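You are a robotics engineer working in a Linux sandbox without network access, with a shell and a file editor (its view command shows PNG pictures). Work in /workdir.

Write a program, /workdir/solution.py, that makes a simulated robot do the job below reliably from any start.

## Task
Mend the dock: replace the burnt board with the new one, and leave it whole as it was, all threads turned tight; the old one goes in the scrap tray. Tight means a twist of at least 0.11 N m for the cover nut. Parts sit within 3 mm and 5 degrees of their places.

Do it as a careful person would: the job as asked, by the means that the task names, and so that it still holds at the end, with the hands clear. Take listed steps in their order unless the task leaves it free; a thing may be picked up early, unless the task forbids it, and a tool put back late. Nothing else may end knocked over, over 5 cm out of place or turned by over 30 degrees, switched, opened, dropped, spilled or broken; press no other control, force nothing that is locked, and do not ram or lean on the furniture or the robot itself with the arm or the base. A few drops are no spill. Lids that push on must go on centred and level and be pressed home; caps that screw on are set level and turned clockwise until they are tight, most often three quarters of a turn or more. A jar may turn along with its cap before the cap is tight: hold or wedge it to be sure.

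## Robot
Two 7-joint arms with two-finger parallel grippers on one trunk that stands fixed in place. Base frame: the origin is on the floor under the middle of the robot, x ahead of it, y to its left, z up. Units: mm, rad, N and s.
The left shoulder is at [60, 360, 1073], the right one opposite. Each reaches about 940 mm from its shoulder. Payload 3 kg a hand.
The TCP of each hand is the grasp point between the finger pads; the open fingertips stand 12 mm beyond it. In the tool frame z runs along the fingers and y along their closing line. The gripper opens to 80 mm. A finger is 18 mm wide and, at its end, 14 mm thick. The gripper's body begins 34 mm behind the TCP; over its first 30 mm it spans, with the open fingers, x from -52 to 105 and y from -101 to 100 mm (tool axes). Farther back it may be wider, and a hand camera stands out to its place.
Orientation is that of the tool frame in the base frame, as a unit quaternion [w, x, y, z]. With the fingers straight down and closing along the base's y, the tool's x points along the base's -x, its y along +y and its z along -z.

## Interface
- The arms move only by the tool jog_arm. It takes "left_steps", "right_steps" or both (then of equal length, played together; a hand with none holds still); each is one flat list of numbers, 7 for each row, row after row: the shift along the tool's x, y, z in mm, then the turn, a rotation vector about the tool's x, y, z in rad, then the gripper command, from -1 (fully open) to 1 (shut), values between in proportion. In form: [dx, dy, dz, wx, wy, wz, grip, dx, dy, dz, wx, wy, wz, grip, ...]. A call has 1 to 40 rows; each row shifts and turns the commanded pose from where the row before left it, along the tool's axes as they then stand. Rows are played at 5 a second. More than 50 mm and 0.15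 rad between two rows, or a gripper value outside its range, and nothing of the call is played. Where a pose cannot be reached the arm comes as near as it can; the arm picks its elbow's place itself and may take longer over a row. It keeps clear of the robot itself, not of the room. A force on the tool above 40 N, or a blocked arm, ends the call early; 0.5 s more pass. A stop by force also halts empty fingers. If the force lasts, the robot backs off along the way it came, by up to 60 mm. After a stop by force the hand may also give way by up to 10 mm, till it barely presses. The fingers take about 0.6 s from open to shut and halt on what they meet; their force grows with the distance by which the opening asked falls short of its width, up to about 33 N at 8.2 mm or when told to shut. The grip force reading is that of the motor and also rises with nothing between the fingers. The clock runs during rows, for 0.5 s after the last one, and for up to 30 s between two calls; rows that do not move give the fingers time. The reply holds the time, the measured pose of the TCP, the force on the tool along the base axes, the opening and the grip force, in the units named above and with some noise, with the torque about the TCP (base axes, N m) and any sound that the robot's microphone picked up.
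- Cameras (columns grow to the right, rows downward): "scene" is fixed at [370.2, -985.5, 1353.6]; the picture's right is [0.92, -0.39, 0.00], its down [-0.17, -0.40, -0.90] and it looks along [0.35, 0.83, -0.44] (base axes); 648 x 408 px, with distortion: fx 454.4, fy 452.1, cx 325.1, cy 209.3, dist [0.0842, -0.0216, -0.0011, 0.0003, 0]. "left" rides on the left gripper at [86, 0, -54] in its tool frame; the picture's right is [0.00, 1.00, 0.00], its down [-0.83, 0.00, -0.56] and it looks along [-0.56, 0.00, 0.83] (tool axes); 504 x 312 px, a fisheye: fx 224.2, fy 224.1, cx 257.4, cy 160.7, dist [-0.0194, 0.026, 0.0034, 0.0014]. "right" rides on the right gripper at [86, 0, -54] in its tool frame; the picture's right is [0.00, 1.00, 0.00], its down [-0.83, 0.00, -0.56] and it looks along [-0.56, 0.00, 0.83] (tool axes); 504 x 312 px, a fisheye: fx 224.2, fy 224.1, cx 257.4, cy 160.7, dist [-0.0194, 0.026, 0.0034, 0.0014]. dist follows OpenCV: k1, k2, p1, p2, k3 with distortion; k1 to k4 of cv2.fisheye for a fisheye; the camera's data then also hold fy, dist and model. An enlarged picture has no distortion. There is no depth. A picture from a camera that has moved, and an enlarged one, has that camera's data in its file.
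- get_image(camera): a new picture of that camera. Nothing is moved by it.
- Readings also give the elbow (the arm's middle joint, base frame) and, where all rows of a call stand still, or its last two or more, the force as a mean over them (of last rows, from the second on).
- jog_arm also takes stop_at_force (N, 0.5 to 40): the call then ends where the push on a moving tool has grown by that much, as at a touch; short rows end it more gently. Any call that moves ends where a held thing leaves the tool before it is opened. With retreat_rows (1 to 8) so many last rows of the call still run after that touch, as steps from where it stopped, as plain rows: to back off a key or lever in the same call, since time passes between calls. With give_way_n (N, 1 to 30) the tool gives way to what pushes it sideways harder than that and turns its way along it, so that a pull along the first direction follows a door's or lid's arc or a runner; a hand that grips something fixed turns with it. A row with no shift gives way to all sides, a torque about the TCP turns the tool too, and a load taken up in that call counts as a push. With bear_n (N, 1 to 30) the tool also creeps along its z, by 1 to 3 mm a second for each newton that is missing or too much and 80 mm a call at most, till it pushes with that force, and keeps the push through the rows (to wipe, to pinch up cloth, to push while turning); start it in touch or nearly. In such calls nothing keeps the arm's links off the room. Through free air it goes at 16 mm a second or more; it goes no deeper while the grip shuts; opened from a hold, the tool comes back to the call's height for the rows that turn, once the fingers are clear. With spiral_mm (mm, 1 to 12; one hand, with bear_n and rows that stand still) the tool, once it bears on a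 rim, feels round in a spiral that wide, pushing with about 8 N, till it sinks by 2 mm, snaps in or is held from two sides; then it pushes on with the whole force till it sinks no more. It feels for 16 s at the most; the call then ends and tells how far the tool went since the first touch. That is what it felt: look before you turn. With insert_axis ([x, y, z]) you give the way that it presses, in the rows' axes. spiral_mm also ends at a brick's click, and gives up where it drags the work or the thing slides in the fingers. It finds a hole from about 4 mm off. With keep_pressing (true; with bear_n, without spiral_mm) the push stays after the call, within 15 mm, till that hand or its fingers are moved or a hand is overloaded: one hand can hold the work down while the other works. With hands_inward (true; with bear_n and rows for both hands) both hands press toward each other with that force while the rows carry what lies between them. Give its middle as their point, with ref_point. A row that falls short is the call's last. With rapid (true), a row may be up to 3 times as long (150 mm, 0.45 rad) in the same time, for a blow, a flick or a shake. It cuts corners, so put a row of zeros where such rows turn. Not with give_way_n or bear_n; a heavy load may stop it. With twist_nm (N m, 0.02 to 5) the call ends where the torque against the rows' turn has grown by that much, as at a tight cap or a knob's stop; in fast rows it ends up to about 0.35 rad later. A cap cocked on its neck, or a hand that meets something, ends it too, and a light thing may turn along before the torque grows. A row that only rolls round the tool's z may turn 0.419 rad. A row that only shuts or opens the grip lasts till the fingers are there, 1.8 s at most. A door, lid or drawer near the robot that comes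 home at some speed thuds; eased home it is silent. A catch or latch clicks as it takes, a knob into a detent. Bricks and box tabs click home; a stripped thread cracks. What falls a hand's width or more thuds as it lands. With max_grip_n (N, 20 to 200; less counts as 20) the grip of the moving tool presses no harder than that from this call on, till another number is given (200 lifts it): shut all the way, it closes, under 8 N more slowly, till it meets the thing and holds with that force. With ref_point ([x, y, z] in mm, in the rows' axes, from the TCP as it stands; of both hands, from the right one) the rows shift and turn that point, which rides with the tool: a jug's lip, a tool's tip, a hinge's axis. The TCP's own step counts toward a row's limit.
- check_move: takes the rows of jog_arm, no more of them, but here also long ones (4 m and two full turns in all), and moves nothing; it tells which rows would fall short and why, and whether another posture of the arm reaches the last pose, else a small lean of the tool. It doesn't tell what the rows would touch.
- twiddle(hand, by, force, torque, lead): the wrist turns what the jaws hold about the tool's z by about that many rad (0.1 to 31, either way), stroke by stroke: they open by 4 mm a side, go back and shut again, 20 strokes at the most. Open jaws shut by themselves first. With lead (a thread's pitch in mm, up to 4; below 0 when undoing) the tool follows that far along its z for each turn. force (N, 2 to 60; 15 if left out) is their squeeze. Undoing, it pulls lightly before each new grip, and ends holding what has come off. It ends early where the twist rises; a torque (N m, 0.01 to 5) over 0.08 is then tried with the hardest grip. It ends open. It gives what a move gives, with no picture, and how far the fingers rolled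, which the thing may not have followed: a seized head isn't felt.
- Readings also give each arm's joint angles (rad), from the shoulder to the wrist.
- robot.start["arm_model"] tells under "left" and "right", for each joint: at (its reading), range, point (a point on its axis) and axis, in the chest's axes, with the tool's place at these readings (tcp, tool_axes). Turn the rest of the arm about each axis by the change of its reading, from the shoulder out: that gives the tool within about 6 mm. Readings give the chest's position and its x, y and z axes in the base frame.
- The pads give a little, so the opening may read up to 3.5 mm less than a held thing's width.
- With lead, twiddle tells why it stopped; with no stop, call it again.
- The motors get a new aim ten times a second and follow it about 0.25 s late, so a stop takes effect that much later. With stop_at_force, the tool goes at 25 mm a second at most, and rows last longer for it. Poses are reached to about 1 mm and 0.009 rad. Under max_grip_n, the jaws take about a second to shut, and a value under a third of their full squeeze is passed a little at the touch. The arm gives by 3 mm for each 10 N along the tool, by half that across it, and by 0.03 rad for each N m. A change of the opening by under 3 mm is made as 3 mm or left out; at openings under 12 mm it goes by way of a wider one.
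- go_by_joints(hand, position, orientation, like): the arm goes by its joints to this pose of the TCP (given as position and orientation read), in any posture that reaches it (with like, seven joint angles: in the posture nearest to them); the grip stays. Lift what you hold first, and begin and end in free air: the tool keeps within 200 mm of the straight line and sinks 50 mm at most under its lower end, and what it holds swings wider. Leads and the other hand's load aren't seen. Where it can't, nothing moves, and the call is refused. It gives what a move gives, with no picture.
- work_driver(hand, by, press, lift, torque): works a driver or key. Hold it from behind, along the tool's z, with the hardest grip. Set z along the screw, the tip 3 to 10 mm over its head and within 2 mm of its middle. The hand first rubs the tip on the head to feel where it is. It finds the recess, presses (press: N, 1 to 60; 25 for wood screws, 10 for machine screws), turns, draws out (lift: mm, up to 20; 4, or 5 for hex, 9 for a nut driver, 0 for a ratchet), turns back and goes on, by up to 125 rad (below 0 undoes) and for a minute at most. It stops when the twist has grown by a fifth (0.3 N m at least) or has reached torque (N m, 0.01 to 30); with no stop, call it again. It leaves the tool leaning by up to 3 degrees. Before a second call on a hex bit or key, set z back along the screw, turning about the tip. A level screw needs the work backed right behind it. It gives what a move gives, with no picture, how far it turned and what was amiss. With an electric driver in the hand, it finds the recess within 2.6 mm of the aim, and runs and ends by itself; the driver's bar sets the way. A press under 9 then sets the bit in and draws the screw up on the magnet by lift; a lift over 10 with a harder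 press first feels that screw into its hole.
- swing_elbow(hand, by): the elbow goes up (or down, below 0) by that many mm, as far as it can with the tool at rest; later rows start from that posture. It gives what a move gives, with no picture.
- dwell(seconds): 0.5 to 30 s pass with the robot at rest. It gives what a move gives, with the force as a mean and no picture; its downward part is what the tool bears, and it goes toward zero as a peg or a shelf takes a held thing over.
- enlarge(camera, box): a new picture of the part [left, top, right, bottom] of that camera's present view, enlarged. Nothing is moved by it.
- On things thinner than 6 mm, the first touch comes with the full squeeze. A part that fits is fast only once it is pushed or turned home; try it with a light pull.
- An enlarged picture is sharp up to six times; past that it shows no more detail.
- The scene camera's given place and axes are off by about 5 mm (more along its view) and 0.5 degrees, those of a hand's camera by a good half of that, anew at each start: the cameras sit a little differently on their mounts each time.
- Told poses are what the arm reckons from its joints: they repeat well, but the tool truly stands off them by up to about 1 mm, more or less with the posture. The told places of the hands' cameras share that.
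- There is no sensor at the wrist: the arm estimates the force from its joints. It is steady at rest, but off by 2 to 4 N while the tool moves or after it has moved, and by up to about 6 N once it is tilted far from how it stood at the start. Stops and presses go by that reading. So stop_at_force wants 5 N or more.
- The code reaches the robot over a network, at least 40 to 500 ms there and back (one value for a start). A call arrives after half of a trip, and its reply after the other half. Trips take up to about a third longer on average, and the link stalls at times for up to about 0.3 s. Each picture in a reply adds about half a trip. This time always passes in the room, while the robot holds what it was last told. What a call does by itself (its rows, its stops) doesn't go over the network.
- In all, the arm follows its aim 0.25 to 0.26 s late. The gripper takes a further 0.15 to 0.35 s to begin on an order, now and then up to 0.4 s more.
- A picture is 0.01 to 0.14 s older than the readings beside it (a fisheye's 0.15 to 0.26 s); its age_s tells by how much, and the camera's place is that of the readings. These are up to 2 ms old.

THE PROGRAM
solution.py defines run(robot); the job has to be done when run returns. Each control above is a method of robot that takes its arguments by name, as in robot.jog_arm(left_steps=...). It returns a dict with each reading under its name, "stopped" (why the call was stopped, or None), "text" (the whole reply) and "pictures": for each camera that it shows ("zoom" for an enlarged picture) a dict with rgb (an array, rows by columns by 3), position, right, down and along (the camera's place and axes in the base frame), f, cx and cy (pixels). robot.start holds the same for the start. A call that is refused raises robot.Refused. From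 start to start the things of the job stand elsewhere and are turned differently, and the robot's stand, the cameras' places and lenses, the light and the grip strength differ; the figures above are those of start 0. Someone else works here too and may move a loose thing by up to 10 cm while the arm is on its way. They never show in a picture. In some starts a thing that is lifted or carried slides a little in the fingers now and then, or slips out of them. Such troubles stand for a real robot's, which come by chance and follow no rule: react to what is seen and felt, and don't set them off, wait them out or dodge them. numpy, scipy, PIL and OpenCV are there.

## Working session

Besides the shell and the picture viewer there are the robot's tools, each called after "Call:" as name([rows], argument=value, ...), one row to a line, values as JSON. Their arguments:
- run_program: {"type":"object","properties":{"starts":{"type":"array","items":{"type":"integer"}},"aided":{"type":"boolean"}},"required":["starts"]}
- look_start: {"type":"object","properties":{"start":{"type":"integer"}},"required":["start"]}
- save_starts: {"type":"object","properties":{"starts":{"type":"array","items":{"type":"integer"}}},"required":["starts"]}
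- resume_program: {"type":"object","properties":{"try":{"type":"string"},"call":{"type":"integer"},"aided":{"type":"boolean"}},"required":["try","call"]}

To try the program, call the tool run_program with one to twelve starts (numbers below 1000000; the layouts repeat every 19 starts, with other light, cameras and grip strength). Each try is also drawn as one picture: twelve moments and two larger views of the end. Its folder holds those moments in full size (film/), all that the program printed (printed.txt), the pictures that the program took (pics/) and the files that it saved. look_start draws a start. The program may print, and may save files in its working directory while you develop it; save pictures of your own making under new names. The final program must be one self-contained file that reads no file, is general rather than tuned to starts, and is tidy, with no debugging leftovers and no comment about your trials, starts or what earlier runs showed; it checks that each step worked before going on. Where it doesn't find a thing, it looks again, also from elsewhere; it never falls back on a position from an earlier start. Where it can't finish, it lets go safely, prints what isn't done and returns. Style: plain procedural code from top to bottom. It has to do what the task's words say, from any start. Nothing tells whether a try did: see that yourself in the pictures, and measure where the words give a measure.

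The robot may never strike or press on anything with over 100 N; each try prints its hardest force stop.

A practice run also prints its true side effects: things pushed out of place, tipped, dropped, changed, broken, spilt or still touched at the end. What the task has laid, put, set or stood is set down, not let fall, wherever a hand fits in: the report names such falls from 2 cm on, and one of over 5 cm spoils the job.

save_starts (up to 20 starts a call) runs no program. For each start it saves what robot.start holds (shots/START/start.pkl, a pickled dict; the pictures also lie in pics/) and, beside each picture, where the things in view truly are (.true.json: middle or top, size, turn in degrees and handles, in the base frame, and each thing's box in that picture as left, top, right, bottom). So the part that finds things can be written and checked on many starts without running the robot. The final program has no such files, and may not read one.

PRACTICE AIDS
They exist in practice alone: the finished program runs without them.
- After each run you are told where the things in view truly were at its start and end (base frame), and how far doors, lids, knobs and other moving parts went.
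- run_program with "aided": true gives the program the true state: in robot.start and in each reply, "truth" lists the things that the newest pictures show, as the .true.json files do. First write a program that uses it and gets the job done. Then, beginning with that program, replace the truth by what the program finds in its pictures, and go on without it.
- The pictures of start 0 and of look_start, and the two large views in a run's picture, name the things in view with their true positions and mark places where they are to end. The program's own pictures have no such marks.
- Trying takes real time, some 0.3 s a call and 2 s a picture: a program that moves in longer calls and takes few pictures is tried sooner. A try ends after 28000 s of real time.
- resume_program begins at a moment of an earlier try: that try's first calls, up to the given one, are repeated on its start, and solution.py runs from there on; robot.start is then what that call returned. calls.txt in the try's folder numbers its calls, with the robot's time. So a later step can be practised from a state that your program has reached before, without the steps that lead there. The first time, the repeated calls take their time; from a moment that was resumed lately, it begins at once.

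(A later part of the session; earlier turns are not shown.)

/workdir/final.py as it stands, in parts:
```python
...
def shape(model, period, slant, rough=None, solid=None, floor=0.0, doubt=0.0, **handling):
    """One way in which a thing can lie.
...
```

Call:
run_program(starts=[164,165,166,167,168,169,170,8080,54321,271828,314159,707107])

```text
start 164: the program ran to its end; ended at 1298 s after 362 calls; force stops 0; side effects: none; picture: runs/052_start164/film.png
truly, at the start (base frame, mm): dock housing middle [711.0, 174.0, 881.0], turned -85.0 degrees; new board middle [683.0, 303.0, 871.0], turned -176.0 degrees; dock cover middle [711.0, 174.0, 904.0], turned -85.0 degrees; cover nut middle [706.0, 230.0, 902.0], turned -85.0 degrees; cover nut middle [716.0, 119.0, 902.0], turned -85.0 degrees; scrap tray top [697.0, 27.0, 862.0], turned -91.0 degrees; foam pad middle [701.0, 355.0, 862.0], turned -91.0 degrees; repair mat middle [699.0, 195.0, 854.0], turned -91.0 degrees; dock leaflet middle [711.0, -383.0, 983.0], turned -90.0 degrees; scrap tray middle [697.0, 27.0, 870.0], turned -91.0 degrees
truly, at the end (base frame, mm): dock housing middle [708.0, 175.0, 881.0], turned -85.0 degrees; dock cover middle [709.0, 175.0, 904.0], turned -85.0 degrees; cover nut middle [703.0, 230.0, 902.0], turned -142.0 degrees; cover nut middle [714.0, 119.0, 902.0], turned -140.0 degrees; burnt board middle [701.0, 23.0, 870.0], turned -95.0 degrees; scrap tray top [697.0, 27.0, 862.0], turned -91.0 degrees; dock leaflet middle [711.0, -383.0, 983.0], turned -90.0 degrees; foam pad middle [702.0, 355.0, 862.0], turned -91.0 degrees
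truly, parts that move: tilde key switch slides from 0 (shut) to 0 (open) mm: -0 at the start, -0 to -0 on the way, -0 at the end; escape key switch slides from 0 (shut) to 0 (open) mm: -0 at the start, -0 to -0 on the way, -0 at the end; tab key switch slides from 0 (shut) to 0 (open) mm: -0 at the start, -0 to -0 on the way, -0 at the end; quote key switch slides from 0 (shut) to 0 (open) mm: -0 at the start, -0 to -0 on the way, -0 at the end; shift key switch slides from 0 (shut) to 0 (open) mm: -0 at the start, -0 to -0 on the way, -0 at the end; function key switch slides from 0 (shut) to 0 (open) mm: -0 at the start, -0 to -0 on the way, -0 at the end; rewind key switch slides from 0 (shut) to 0 (open) mm: -0 at the start, -0 to -0 on the way, -0 at the end; one key switch slides from 0 (shut) to 0 (open) mm: -0 at the start, -0 to -0 on the way, -0 at the end
The dock is mended.

start 165: the program ran to its end; ended at 1418 s after 375 calls; force stops 0; side effects: none; picture: runs/052_start165/film.png
truly, at the start (base frame, mm): dock housing middle [718.0, -1.0, 881.0], turned -101.0 degrees; new board middle [650.0, 177.0, 866.0], turned 79.0 degrees; dock cover middle [718.0, -1.0, 904.0], turned -101.0 degrees; cover nut middle [728.0, 55.0, 902.0], turned -101.0 degrees; cover nut middle [707.0, -56.0, 902.0], turned -101.0 degrees; scrap tray top [715.0, -185.0, 862.0], turned -91.0 degrees; scrap tray middle [715.0, -185.0, 870.0], turned -91.0 degrees; dock leaflet middle [749.0, -488.0, 983.0], turned -89.0 degrees; foam pad middle [720.0, 143.0, 862.0], turned -91.0 degrees; repair mat middle [718.0, -17.0, 854.0], turned -91.0 degrees
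truly, at the end (base frame, mm): dock housing middle [717.0, -1.0, 881.0], turned -101.0 degrees; dock cover middle [716.0, -1.0, 904.0], turned -101.0 degrees; cover nut middle [727.0, 54.0, 902.0], turned -149.0 degrees; cover nut middle [707.0, -56.0, 902.0], turned 157.0 degrees; burnt board middle [722.0, -189.0, 870.0], turned 90.0 degrees; scrap tray top [716.0, -185.0, 862.0], turned -91.0 degrees; dock leaflet middle [749.0, -488.0, 983.0], turned -89.0 degrees
truly, parts that move: quote key switch slides from 0 (shut) to 0 (open) mm: -0 at the start, -0 to -0 on the way, -0 at the end; tilde key switch slides from 0 (shut) to 0 (open) mm: -0 at the start, -0 to -0 on the way, -0 at the end; function key switch slides from 0 (shut) to 0 (open) mm: -0 at the start, -0 to -0 on the way, -0 at the end; tab key switch slides from 0 (shut) to 0 (open) mm: -0 at the start, -0 to -0 on the way, -0 at the end; escape key switch slides from 0 (shut) to 0 (open) mm: -0 at the start, -0 to -0 on the way, -0 at the end; shift key switch slides from 0 (shut) to 0 (open) mm: -0 at the start, -0 to -0 on the way, -0 at the end; a key switch slides from 0 (shut) to 0 (open) mm: -0 at the start, -0 to -0 on the way, -0 at the end; q key switch slides from 0 (shut) to 0 (open) mm: -0 at the start, -0 to -0 on the way, -0 at the end
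Setback: the left nut lies otherwise than planned for.
The dock is mended.

start 166: the program ran to its end; ended at 1460 s after 349 calls; force stops 0; side effects: none; picture: runs/052_start166/film.png
truly, at the start (base frame, mm): dock housing middle [699.0, 82.0, 881.0], turned -88.0 degrees; new board middle [747.0, 255.0, 871.0], turned -35.0 degrees; dock cover middle [699.0, 82.0, 904.0], turned -88.0 degrees; cover nut middle [698.0, 138.0, 902.0], turned -88.0 degrees; cover nut middle [701.0, 26.0, 902.0], turned -88.0 degrees; scrap tray top [716.0, -69.0, 862.0], turned -164.0 degrees; foam pad middle [709.0, 244.0, 862.0], turned -90.0 degrees; dock leaflet middle [689.0, -397.0, 983.0], turned -89.0 degrees; scrap tray middle [716.0, -69.0, 870.0], turned -164.0 degrees; repair mat middle [708.0, 84.0, 854.0], turned -90.0 degrees
truly, at the end (base frame, mm): dock housing middle [697.0, 85.0, 881.0], turned -89.0 degrees; dock cover middle [696.0, 85.0, 904.0], turned -89.0 degrees; cover nut middle [696.0, 141.0, 902.0], turned -160.0 degrees; cover nut middle [697.0, 29.0, 902.0], turned -144.0 degrees; burnt board middle [699.0, -73.0, 870.0], turned -74.0 degrees; scrap tray top [716.0, -69.0, 862.0], turned -164.0 degrees; dock leaflet middle [689.0, -397.0, 983.0], turned -89.0 degrees
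truly, parts that move: function key switch slides from 0 (shut) to 0 (open) mm: -0 at the start, -0 to -0 on the way, -0 at the end; quote key switch slides from 0 (shut) to 0 (open) mm: -0 at the start, -0 to -0 on the way, -0 at the end; shift key switch slides from 0 (shut) to 0 (open) mm: -0 at the start, -0 to -0 on the way, -0 at the end; tilde key switch slides from 0 (shut) to 0 (open) mm: -0 at the start, -0 to -0 on the way, -0 at the end; tab key switch slides from 0 (shut) to 0 (open) mm: -0 at the start, -0 to -0 on the way, -0 at the end; escape key switch slides from 0 (shut) to 0 (open) mm: -0 at the start, -0 to -0 on the way, -0 at the end; a key switch slides from 0 (shut) to 0 (open) mm: -0 at the start, -0 to -0 on the way, -0 at the end; control key switch slides from 0 (shut) to 0 (open) mm: -0 at the start, -0 to -0 on the way, -0 at the end
The dock is mended.

start 167: the program ran to its end; ended at 1565 s after 428 calls; force stops 0; side effects: none; picture: runs/052_start167/film.png
truly, at the start (base frame, mm): dock housing middle [778.0, -33.0, 881.0], turned -92.0 degrees; new board middle [702.0, 139.0, 866.0], turned 100.0 degrees; dock cover middle [778.0, -33.0, 904.0], turned -92.0 degrees; cover nut middle [779.0, 23.0, 902.0], turned -92.0 degrees; cover nut middle [776.0, -89.0, 902.0], turned -92.0 degrees; scrap tray top [750.0, -223.0, 862.0], turned -91.0 degrees; foam pad middle [755.0, 105.0, 862.0], turned -91.0 degrees; scrap tray middle [750.0, -223.0, 870.0], turned -91.0 degrees; repair mat middle [752.0, -55.0, 854.0], turned -91.0 degrees; dock leaflet middle [717.0, -525.0, 983.0], turned -89.0 degrees; printed spacer block middle [920.0, 200.0, 857.0], turned -85.0 degrees
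truly, at the end (base frame, mm): dock housing middle [776.0, -29.0, 881.0], turned -91.0 degrees; new board middle [776.0, -29.0, 876.0], turned -91.0 degrees; dock cover middle [776.0, -30.0, 904.0], turned -91.0 degrees; cover nut middle [777.0, 27.0, 902.0], turned -63.0 degrees; cover nut middle [776.0, -85.0, 902.0], turned 49.0 degrees; burnt board middle [753.0, -225.0, 870.0], turned 82.0 degrees; scrap tray top [750.0, -223.0, 862.0], turned -91.0 degrees; dock leaflet middle [717.0, -525.0, 983.0], turned -89.0 degrees
truly, parts that move: tilde key switch slides from 0 (shut) to 0 (open) mm: -0 at the start, -0 to -0 on the way, -0 at the end; escape key switch slides from 0 (shut) to 0 (open) mm: -0 at the start, -0 to -0 on the way, -0 at the end; quote key switch slides from 0 (shut) to 0 (open) mm: -0 at the start, -0 to -0 on the way, -0 at the end; tab key switch slides from 0 (shut) to 0 (open) mm: -0 at the start, -0 to -0 on the way, -0 at the end; function key switch slides from 0 (shut) to 0 (open) mm: -0 at the start, -0 to -0 on the way, -0 at the end; shift key switch slides from 0 (shut) to 0 (open) mm: -0 at the start, -0 to -0 on the way, -0 at the end; one key switch slides from 0 (shut) to 0 (open) mm: -0 at the start, -0 to -0 on the way, -0 at the end; menu key switch slides from 0 (shut) to 0 (open) mm: -0 at the start, -0 to -0 on the way, -0 at the end
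The dock is mended.

start 168: the program ran to its end; ended at 1316 s after 371 calls; force stops 0; side effects: none; picture: runs/052_start168/film.png
truly, at the start (base frame, mm): dock housing middle [634.0, 76.0, 881.0], turned -96.0 degrees; new board middle [585.0, 273.0, 866.0], turned -117.0 degrees; dock cover middle [634.0, 76.0, 904.0], turned -96.0 degrees; cover nut middle [640.0, 132.0, 902.0], turned -96.0 degrees; cover nut middle [628.0, 20.0, 902.0], turned -96.0 degrees; scrap tray top [649.0, -98.0, 862.0], turned 107.0 degrees; scrap tray middle [649.0, -98.0, 870.0], turned 107.0 degrees; foam pad middle [619.0, 204.0, 862.0], turned -91.0 degrees; repair mat middle [618.0, 44.0, 854.0], turned -91.0 degrees; cover glass middle [820.0, 410.0, 851.0], turned -94.0 degrees; dock leaflet middle [637.0, -430.0, 983.0], turned -94.0 degrees; printed spacer block middle [820.0, 250.0, 857.0], turned -85.0 degrees; audio board middle [810.0, 570.0, 853.0], turned -96.0 degrees; needle file middle [781.0, 9.0, 855.0], turned -90.0 degrees; sanding block middle [940.0, 390.0, 865.0], turned -86.0 degrees; alcohol spray trigger middle [970.0, 550.0, 1030.0], turned to -0.0 degrees (shut 0.0, open 20.0)
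truly, at the end (base frame, mm): dock housing middle [630.0, 78.0, 881.0], turned -96.0 degrees; dock cover middle [631.0, 78.0, 904.0], turned -96.0 degrees; cover nut middle [636.0, 133.0, 902.0], turned -151.0 degrees; cover nut middle [625.0, 22.0, 902.0], turned -135.0 degrees; burnt board middle [652.0, -100.0, 870.0], turned -85.0 degrees; scrap tray top [649.0, -98.0, 862.0], turned 107.0 degrees; dock leaflet middle [637.0, -430.0, 983.0], turned -94.0 degrees
truly, parts that move: alcohol spray trigger turns from 0 (shut) to 20 (open) degrees: -0 at the start, -0 to -0 on the way, -0 at the end; escape key switch slides from 0 (shut) to 0 (open) mm: -0 at the start, -0 to -0 on the way, -0 at the end; tilde key switch slides from 0 (shut) to 0 (open) mm: -0 at the start, -0 to -0 on the way, -0 at the end; rewind key switch slides from 0 (shut) to 0 (open) mm: -0 at the start, -0 to -0 on the way, -0 at the end; tab key switch slides from 0 (shut) to 0 (open) mm: -0 at the start, -0 to -0 on the way, -0 at the end; quote key switch slides from 0 (shut) to 0 (open) mm: -0 at the start, -0 to -0 on the way, -0 at the end; menu key switch slides from 0 (shut) to 0 (open) mm: -0 at the start, -0 to -0 on the way, -0 at the end; one key switch slides from 0 (shut) to 0 (open) mm: -0 at the start, -0 to -0 on the way, -0 at the end
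Setback: the fingers did not close on the left nut.
The dock is mended.

start 169: the program ran to its end; ended at 1305 s after 355 calls; force stops 0; side effects: none; picture: runs/052_start169/film.png
truly, at the start (base frame, mm): dock housing middle [670.0, 168.0, 881.0], turned -95.0 degrees; new board middle [723.0, 297.0, 871.0], turned 40.0 degrees; dock cover middle [670.0, 168.0, 904.0], turned -95.0 degrees; cover nut middle [674.0, 224.0, 902.0], turned -95.0 degrees; cover nut middle [665.0, 112.0, 902.0], turned -95.0 degrees; scrap tray top [673.0, 1.0, 862.0], turned -93.0 degrees; dock leaflet middle [686.0, -315.0, 983.0], turned -95.0 degrees; scrap tray middle [673.0, 1.0, 870.0], turned -93.0 degrees; foam pad middle [690.0, 328.0, 862.0], turned -93.0 degrees; repair mat middle [682.0, 169.0, 854.0], turned -93.0 degrees
truly, at the end (base frame, mm): dock housing middle [668.0, 167.0, 881.0], turned -95.0 degrees; dock cover middle [668.0, 168.0, 904.0], turned -94.0 degrees; cover nut middle [672.0, 223.0, 902.0], turned -140.0 degrees; cover nut middle [663.0, 112.0, 902.0], turned -135.0 degrees; burnt board middle [678.0, -4.0, 870.0], turned -88.0 degrees; scrap tray top [674.0, 1.0, 862.0], turned -93.0 degrees; dock leaflet middle [686.0, -315.0, 983.0], turned -95.0 degrees
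truly, parts that move: escape key switch slides from 0 (shut) to 0 (open) mm: -0 at the start, -0 to -0 on the way, -0 at the end; tilde key switch slides from 0 (shut) to 0 (open) mm: -0 at the start, -0 to -0 on the way, -0 at the end; rewind key switch slides from 0 (shut) to 0 (open) mm: -0 at the start, -0 to -0 on the way, -0 at the end; tab key switch slides from 0 (shut) to 0 (open) mm: -0 at the start, -0 to -0 on the way, -0 at the end; quote key switch slides from 0 (shut) to 0 (open) mm: -0 at the start, -0 to -0 on the way, -0 at the end; menu key switch slides from 0 (shut) to 0 (open) mm: -0 at the start, -0 to -0 on the way, -0 at the end; up key switch slides from 0 (shut) to 0 (open) mm: -0 at the start, -0 to -0 on the way, -0 at the end; quieter key switch slides from 0 (shut) to 0 (open) mm: -0 at the start, -0 to -0 on the way, -0 at the end
The dock is mended.

start 170: the program ran to its end; ended at 1278 s after 337 calls; force stops 0; side effects: none; picture: runs/052_start170/film.png
truly, at the start (base frame, mm): dock housing middle [617.0, -7.0, 881.0], turned -84.0 degrees; new board middle [584.0, 159.0, 872.0], turned 159.0 degrees; dock cover middle [617.0, -7.0, 904.0], turned -84.0 degrees; cover nut middle [611.0, 49.0, 902.0], turned -84.0 degrees; cover nut middle [623.0, -62.0, 902.0], turned -84.0 degrees; scrap tray top [616.0, -155.0, 862.0], turned -89.0 degrees; foam pad middle [608.0, 172.0, 862.0], turned -89.0 degrees; repair mat middle [612.0, 13.0, 854.0], turned -89.0 degrees; scrap tray middle [616.0, -155.0, 870.0], turned -89.0 degrees; printed spacer block middle [820.0, 250.0, 857.0], turned -85.0 degrees; needle file middle [781.0, 9.0, 855.0], turned -90.0 degrees; cover glass middle [820.0, 410.0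, 851.0], turned -94.0 degrees; dock leaflet middle [645.0, -481.0, 983.0], turned -92.0 degrees; keyboard circuit board middle [846.0, 23.0, 857.0], turned -88.0 degrees
truly, at the end (base frame, mm): dock housing middle [615.0, -6.0, 881.0], turned -83.0 degrees; dock cover middle [615.0, -7.0, 904.0], turned -83.0 degrees; cover nut middle [609.0, 49.0, 902.0], turned -137.0 degrees; cover nut middle [621.0, -62.0, 902.0], turned -133.0 degrees; burnt board middle [625.0, -159.0, 870.0], turned -89.0 degrees; scrap tray top [616.0, -155.0, 862.0], turned -89.0 degrees; dock leaflet middle [645.0, -481.0, 983.0], turned -92.0 degrees
truly, parts that move: escape key switch slides from 0 (shut) to 0 (open) mm: -0 at the start, -0 to -0 on the way, -0 at the end; tilde key switch slides from 0 (shut) to 0 (open) mm: -0 at the start, -0 to -0 on the way, -0 at the end; rewind key switch slides from 0 (shut) to 0 (open) mm: -0 at the start, -0 to -0 on the way, -0 at the end; tab key switch slides from 0 (shut) to 0 (open) mm: -0 at the start, -0 to -0 on the way, -0 at the end; quote key switch slides from 0 (shut) to 0 (open) mm: -0 at the start, -0 to -0 on the way, -0 at the end; function key switch slides from 0 (shut) to 0 (open) mm: -0 at the start, -0 to -0 on the way, -0 at the end; shift key switch slides from 0 (shut) to 0 (open) mm: -0 at the start, -0 to -0 on the way, -0 at the end
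The dock is mended.

start 8080: the program ran to its end; ended at 1351 s after 363 calls; force stops 0; side effects: none; picture: runs/052_start8080/film.png
truly, at the start (base frame, mm): dock housing middle [612.0, 59.0, 881.0], turned -96.0 degrees; new board middle [630.0, 251.0, 872.0], turned -40.0 degrees; dock cover middle [612.0, 59.0, 904.0], turned -96.0 degrees; cover nut middle [618.0, 115.0, 902.0], turned -96.0 degrees; cover nut middle [607.0, 4.0, 902.0], turned -96.0 degrees; scrap tray top [594.0, -91.0, 862.0], turned 90.0 degrees; foam pad middle [616.0, 201.0, 862.0], turned -91.0 degrees; scrap tray middle [594.0, -91.0, 870.0], turned 90.0 degrees; dock leaflet middle [616.0, -490.0, 983.0], turned -91.0 degrees; repair mat middle [614.0, 41.0, 854.0], turned -91.0 degrees
truly, at the end (base frame, mm): dock housing middle [610.0, 60.0, 881.0], turned -96.0 degrees; dock cover middle [610.0, 60.0, 904.0], turned -96.0 degrees; cover nut middle [616.0, 115.0, 902.0], turned -146.0 degrees; cover nut middle [605.0, 4.0, 902.0], turned -144.0 degrees; burnt board middle [597.0, -95.0, 870.0], turned -97.0 degrees; scrap tray top [594.0, -90.0, 862.0], turned 90.0 degrees; dock leaflet middle [616.0, -490.0, 983.0], turned -91.0 degrees
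truly, parts that move: escape key switch slides from 0 (shut) to 0 (open) mm: -0 at the start, -0 to -0 on the way, -0 at the end; tilde key switch slides from 0 (shut) to 0 (open) mm: -0 at the start, -0 to -0 on the way, -0 at the end; tab key switch slides from 0 (shut) to 0 (open) mm: -0 at the start, -0 to -0 on the way, -0 at the end; quote key switch slides from 0 (shut) to 0 (open) mm: -0 at the start, -0 to -0 on the way, -0 at the end; menu key switch slides from 0 (shut) to 0 (open) mm: -0 at the start, -0 to -0 on the way, -0 at the end; one key switch slides from 0 (shut) to 0 (open) mm: -0 at the start, -0 to -0 on the way, -0 at the end; function key switch slides from 0 (shut) to 0 (open) mm: -0 at the start, -0 to -0 on the way, -0 at the end
The dock is mended.

start 54321: the program ran to its end; ended at 1455 s after 376 calls; force stops 0; side effects: none; picture: runs/052_start54321/film.png
truly, at the start (base frame, mm): dock housing middle [756.0, 119.0, 881.0], turned -96.0 degrees; new board middle [849.0, 306.0, 866.0], turned 170.0 degrees; dock cover middle [756.0, 119.0, 904.0], turned -96.0 degrees; cover nut middle [762.0, 175.0, 902.0], turned -96.0 degrees; cover nut middle [749.0, 64.0, 902.0], turned -96.0 degrees; scrap tray top [764.0, -65.0, 862.0], turned -91.0 degrees; scrap tray middle [764.0, -65.0, 870.0], turned -91.0 degrees; foam pad middle [767.0, 263.0, 862.0], turned -91.0 degrees; repair mat middle [765.0, 103.0, 854.0], turned -91.0 degrees
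truly, at the end (base frame, mm): dock housing middle [753.0, 119.0, 881.0], turned -97.0 degrees; new board middle [753.0, 119.0, 876.0], turned -97.0 degrees; shield can middle [753.0, 119.0, 876.0], turned -97.0 degrees; dock cover middle [754.0, 119.0, 904.0], turned -97.0 degrees; cover nut middle [760.0, 175.0, 902.0], turned 175.0 degrees; cover nut middle [746.0, 64.0, 902.0], turned -136.0 degrees; burnt board middle [764.0, -72.0, 870.0], turned 93.0 degrees; scrap tray top [764.0, -65.0, 862.0], turned -91.0 degrees; dock leaflet middle [783.0, -472.0, 983.0], turned -88.0 degrees
truly, parts that move: escape key switch slides from 0 (shut) to 0 (open) mm: -0 at the start, -0 to -0 on the way, -0 at the end; tilde key switch slides from 0 (shut) to 0 (open) mm: -0 at the start, -0 to -0 on the way, -0 at the end; rewind key switch slides from 0 (shut) to 0 (open) mm: -0 at the start, -0 to -0 on the way, -0 at the end; tab key switch slides from 0 (shut) to 0 (open) mm: -0 at the start, -0 to -0 on the way, -0 at the end; quote key switch slides from 0 (shut) to 0 (open) mm: -0 at the start, -0 to -0 on the way, -0 at the end; menu key switch slides from 0 (shut) to 0 (open) mm: -0 at the start, -0 to -0 on the way, -0 at the end; one key switch slides from 0 (shut) to 0 (open) mm: -0 at the start, -0 to -0 on the way, -0 at the end; up key switch slides from 0 (shut) to 0 (open) mm: -0 at the start, -0 to -0 on the way, -0 at the end
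Setback: the left nut lies otherwise than planned for.
The dock is mended.

start 271828: the program ran to its end; ended at 1292 s after 338 calls; force stops 0; side effects: none; picture: runs/052_start271828/film.png
truly, at the start (base frame, mm): dock housing middle [699.0, 82.0, 881.0], turned -88.0 degrees; new board middle [747.0, 255.0, 871.0], turned -35.0 degrees; dock cover middle [699.0, 82.0, 904.0], turned -88.0 degrees; cover nut middle [698.0, 138.0, 902.0], turned -88.0 degrees; cover nut middle [701.0, 26.0, 902.0], turned -88.0 degrees; scrap tray top [716.0, -69.0, 862.0], turned -164.0 degrees; foam pad middle [709.0, 244.0, 862.0], turned -90.0 degrees; scrap tray middle [716.0, -69.0, 870.0], turned -164.0 degrees; dock leaflet middle [689.0, -397.0, 983.0], turned -89.0 degrees; repair mat middle [708.0, 84.0, 854.0], turned -90.0 degrees
truly, at the end (base frame, mm): dock housing middle [698.0, 82.0, 881.0], turned -87.0 degrees; dock cover middle [698.0, 82.0, 904.0], turned -87.0 degrees; cover nut middle [695.0, 137.0, 902.0], turned -142.0 degrees; cover nut middle [700.0, 26.0, 902.0], turned -135.0 degrees; burnt board middle [700.0, -73.0, 870.0], turned -74.0 degrees; scrap tray top [716.0, -69.0, 862.0], turned -164.0 degrees; dock leaflet middle [689.0, -397.0, 983.0], turned -89.0 degrees
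truly, parts that move: function key switch slides from 0 (shut) to 0 (open) mm: -0 at the start, -0 to -0 on the way, -0 at the end; quote key switch slides from 0 (shut) to 0 (open) mm: -0 at the start, -0 to -0 on the way, -0 at the end; shift key switch slides from 0 (shut) to 0 (open) mm: -0 at the start, -0 to -0 on the way, -0 at the end; tilde key switch slides from 0 (shut) to 0 (open) mm: -0 at the start, -0 to -0 on the way, -0 at the end; tab key switch slides from 0 (shut) to 0 (open) mm: -0 at the start, -0 to -0 on the way, -0 at the end; escape key switch slides from 0 (shut) to 0 (open) mm: -0 at the start, -0 to -0 on the way, -0 at the end; control key switch slides from 0 (shut) to 0 (open) mm: -0 at the start, -0 to -0 on the way, -0 at the end; rewind key switch slides from 0 (shut) to 0 (open) mm: -0 at the start, -0 to -0 on the way, -0 at the end
The dock is mended.

start 314159: the program ran to its end; ended at 1364 s after 365 calls; force stops 0; side effects: none; picture: runs/052_start314159/film.png
truly, at the start (base frame, mm): dock housing middle [718.0, 0.0, 881.0], turned -101.0 degrees; new board middle [650.0, 177.0, 866.0], turned 79.0 degrees; dock cover middle [718.0, 0.0, 904.0], turned -101.0 degrees; cover nut middle [728.0, 55.0, 902.0], turned -101.0 degrees; cover nut middle [707.0, -55.0, 902.0], turned -101.0 degrees; scrap tray top [715.0, -185.0, 862.0], turned -91.0 degrees; foam pad middle [720.0, 143.0, 862.0], turned -91.0 degrees; scrap tray middle [715.0, -185.0, 870.0], turned -91.0 degrees; repair mat middle [718.0, -17.0, 854.0], turned -91.0 degrees; dock leaflet middle [749.0, -488.0, 983.0], turned -89.0 degrees
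truly, at the end (base frame, mm): dock housing middle [717.0, 1.0, 881.0], turned -100.0 degrees; new board middle [717.0, 0.0, 876.0], turned -100.0 degrees; shield can middle [716.0, 0.0, 876.0], turned -100.0 degrees; dock cover middle [717.0, 1.0, 904.0], turned -100.0 degrees; cover nut middle [727.0, 56.0, 902.0], turned -137.0 degrees; cover nut middle [707.0, -55.0, 902.0], turned 167.0 degrees; burnt board middle [725.0, -187.0, 870.0], turned 89.0 degrees; scrap tray top [716.0, -185.0, 862.0], turned -91.0 degrees; dock leaflet middle [749.0, -488.0, 983.0], turned -89.0 degrees
truly, parts that move: tilde key switch slides from 0 (shut) to 0 (open) mm: -0 at the start, -0 to -0 on the way, -0 at the end; quote key switch slides from 0 (shut) to 0 (open) mm: -0 at the start, -0 to -0 on the way, -0 at the end; escape key switch slides from 0 (shut) to 0 (open) mm: -0 at the start, -0 to -0 on the way, -0 at the end; tab key switch slides from 0 (shut) to 0 (open) mm: -0 at the start, -0 to -0 on the way, -0 at the end; function key switch slides from 0 (shut) to 0 (open) mm: -0 at the start, -0 to -0 on the way, -0 at the end; shift key switch slides from 0 (shut) to 0 (open) mm: -0 at the start, -0 to -0 on the way, -0 at the end; one key switch slides from 0 (shut) to 0 (open) mm: -0 at the start, -0 to -0 on the way, -0 at the end; control key switch slides from 0 (shut) to 0 (open) mm: -0 at the start, -0 to -0 on the way, -0 at the end
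The dock is mended.

start 707107: the program ran to its end; ended at 1325 s after 344 calls; force stops 0; side effects: none; picture: runs/052_start707107/film.png
truly, at the start (base frame, mm): dock housing middle [744.0, 137.0, 881.0], turned -85.0 degrees; new board middle [788.0, 355.0, 866.0], turned 14.0 degrees; dock cover middle [744.0, 137.0, 904.0], turned -85.0 degrees; cover nut middle [739.0, 193.0, 902.0], turned -85.0 degrees; cover nut middle [749.0, 81.0, 902.0], turned -85.0 degrees; scrap tray top [746.0, -9.0, 862.0], turned 179.0 degrees; foam pad middle [723.0, 289.0, 862.0], turned -88.0 degrees; repair mat middle [728.0, 130.0, 854.0], turned -88.0 degrees; dock leaflet middle [721.0, -356.0, 983.0], turned -89.0 degrees; scrap tray middle [746.0, -9.0, 870.0], turned 179.0 degrees
truly, at the end (base frame, mm): dock housing middle [750.0, 136.0, 881.0], turned -86.0 degrees; dock cover middle [751.0, 136.0, 904.0], turned -86.0 degrees; cover nut middle [746.0, 192.0, 902.0], turned -155.0 degrees; cover nut middle [754.0, 80.0, 902.0], turned -140.0 degrees; burnt board middle [731.0, -9.0, 870.0], turned -92.0 degrees; scrap tray top [747.0, -9.0, 862.0], turned 179.0 degrees; dock leaflet middle [721.0, -356.0, 983.0], turned -89.0 degrees
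truly, parts that move: function key switch slides from 0 (shut) to 0 (open) mm: -0 at the start, -0 to -0 on the way, -0 at the end; quote key switch slides from 0 (shut) to 0 (open) mm: -0 at the start, -0 to -0 on the way, -0 at the end; tilde key switch slides from 0 (shut) to 0 (open) mm: -0 at the start, -0 to -0 on the way, -0 at the end; shift key switch slides from 0 (shut) to 0 (open) mm: -0 at the start, -0 to -0 on the way, -0 at the end; tab key switch slides from 0 (shut) to 0 (open) mm: -0 at the start, -0 to -0 on the way, -0 at the end; escape key switch slides from 0 (shut) to 0 (open) mm: -0 at the start, -0 to -0 on the way, -0 at the end; a key switch slides from 0 (shut) to 0 (open) mm: -0 at the start, -0 to -0 on the way, -0 at the end; control key switch slides from 0 (shut) to 0 (open) mm: -0 at the start, -0 to -0 on the way, -0 at the end
The dock is mended.
```

```bash
cd /workdir; python3 dev/proof.py /tmp/proof052.png $(cd runs; ls -d 052_*); cmp solution.py final.py && cmp solution.py runs/052_start707107/solution.py && cmp solution.py runs/051_start152/solution.py && echo same; cat runs/05[12]_*/printed.txt | sort | uniq -c; grep -l Setback runs/05[12]_*/printed.txt; echo; grep -h "twiddle 31" runs/04[67]_*/log.txt runs/050_*/log.txt | sed -e 's/^ *[0-9.]* *twiddle 31 //' | cut -c1-90 | sed -E 's/ -?[0-9.]+ [0-9]{3}\..*//' | sort | uniq -c | sort -rn | head
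```

```text
same
      1 Setback: the cover lies otherwise than planned for.
      1 Setback: the cover slipped out of the fingers.
      1 Setback: the fingers did not close on the left nut.
      2 Setback: the left nut lies otherwise than planned for.
      1 Setback: the shield did not go into its place.
      1 Setback: the shield lies otherwise than planned for.
      1 Setback: the shield slipped out of the fingers.
      1 Setback: the shield was not seen in the fingers.
      1 Setback: the tray was not where it had been seen.
     24 The dock is mended.
runs/051_start152/printed.txt
runs/051_start154/printed.txt
runs/051_start155/printed.txt
runs/051_start162/printed.txt
runs/052_start165/printed.txt
runs/052_start168/printed.txt
runs/052_start54321/printed.txt

    115 None
     54 the twist at the wrist rose to the torque asked for
      1 it turns too hard, or the strokes slip, at about 0.23 N m
      1 it turns too hard, or the strokes slip, at about 0.22 N m
```

View /tmp/proof052.png

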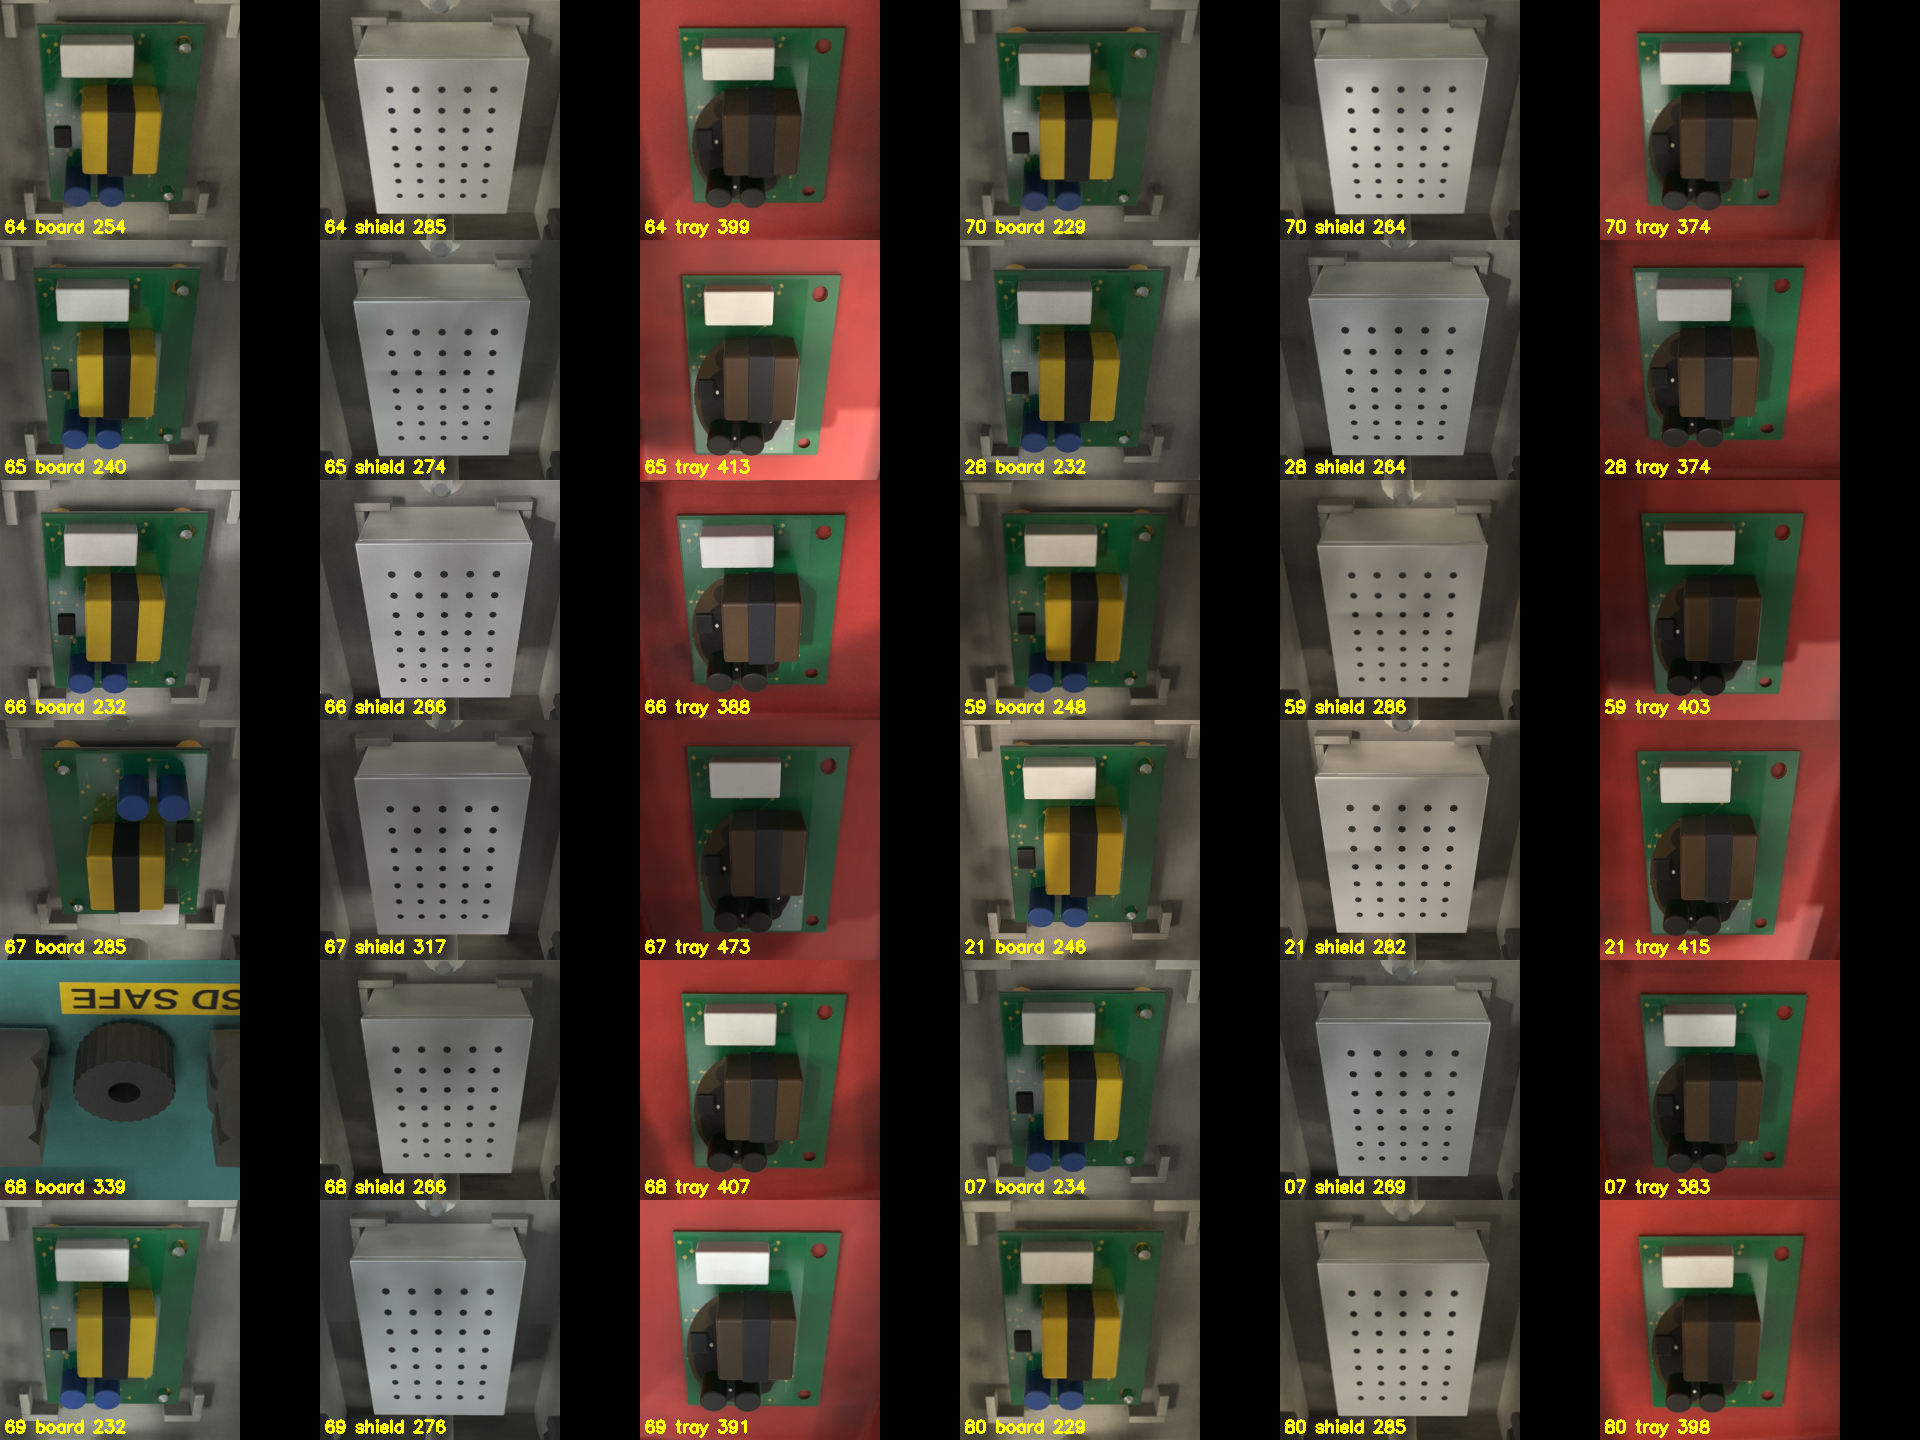

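```bash
cd /workdir; python3 - <<'EOF'
import cv2,glob,numpy as np
fs=[f for f in sorted(glob.glob('runs/052_start168/pics/*zoom*.png')) if 160<=int(f.split('/')[-1][:3])<=266]
T=[]
for f in fs:
    im=cv2.imread(f);s=min(270/im.shape[1],230/im.shape[0]);im=cv2.resize(im,None,fx=s,fy=s,interpolation=cv2.INTER_AREA)
    o=np.zeros((230,270,3),np.uint8);o[:im.shape[0],:im.shape[1]]=im[:230,:270];cv2.putText(o,f.split('/')[-1][:3],(4,222),0,0.6,(0,255,255),2);T.append(o)
while len(T)%7:T.append(T[0]*0)
cv2.imwrite('/tmp/s168.png',np.vstack([np.hstack(T[i:i+7]) for i in range(0,len(T),7)]))
EOF
```

```text
(no output)
```

View /tmp/s168.png

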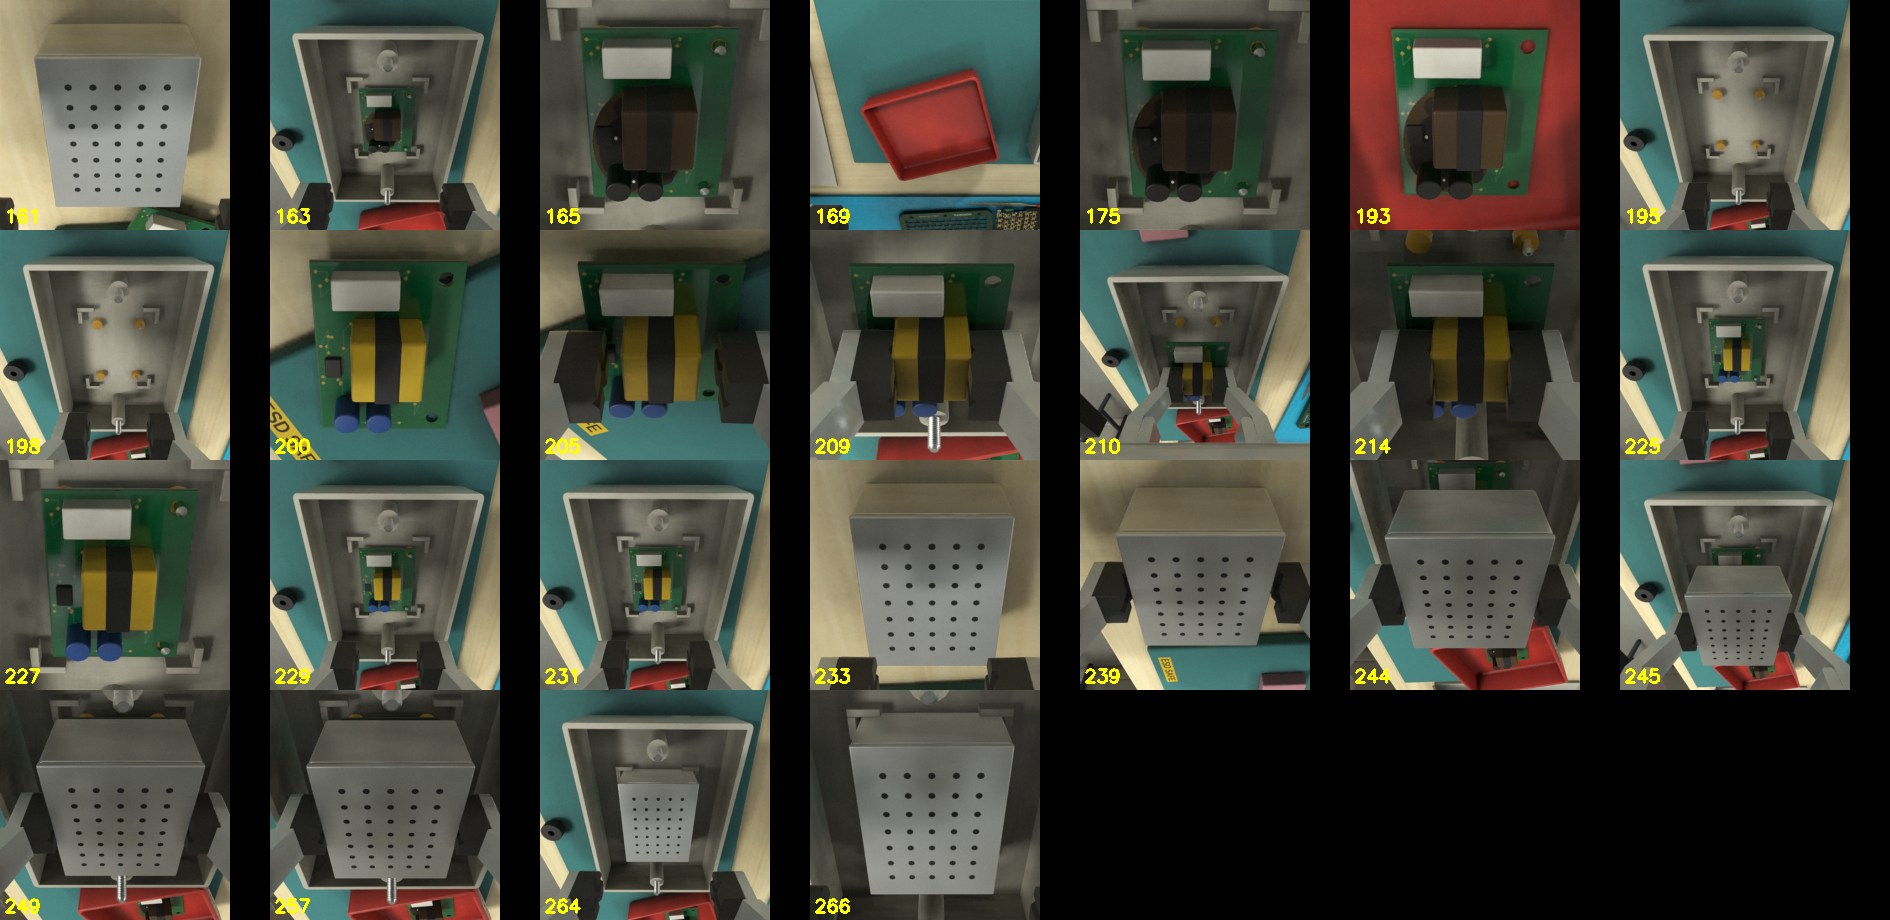

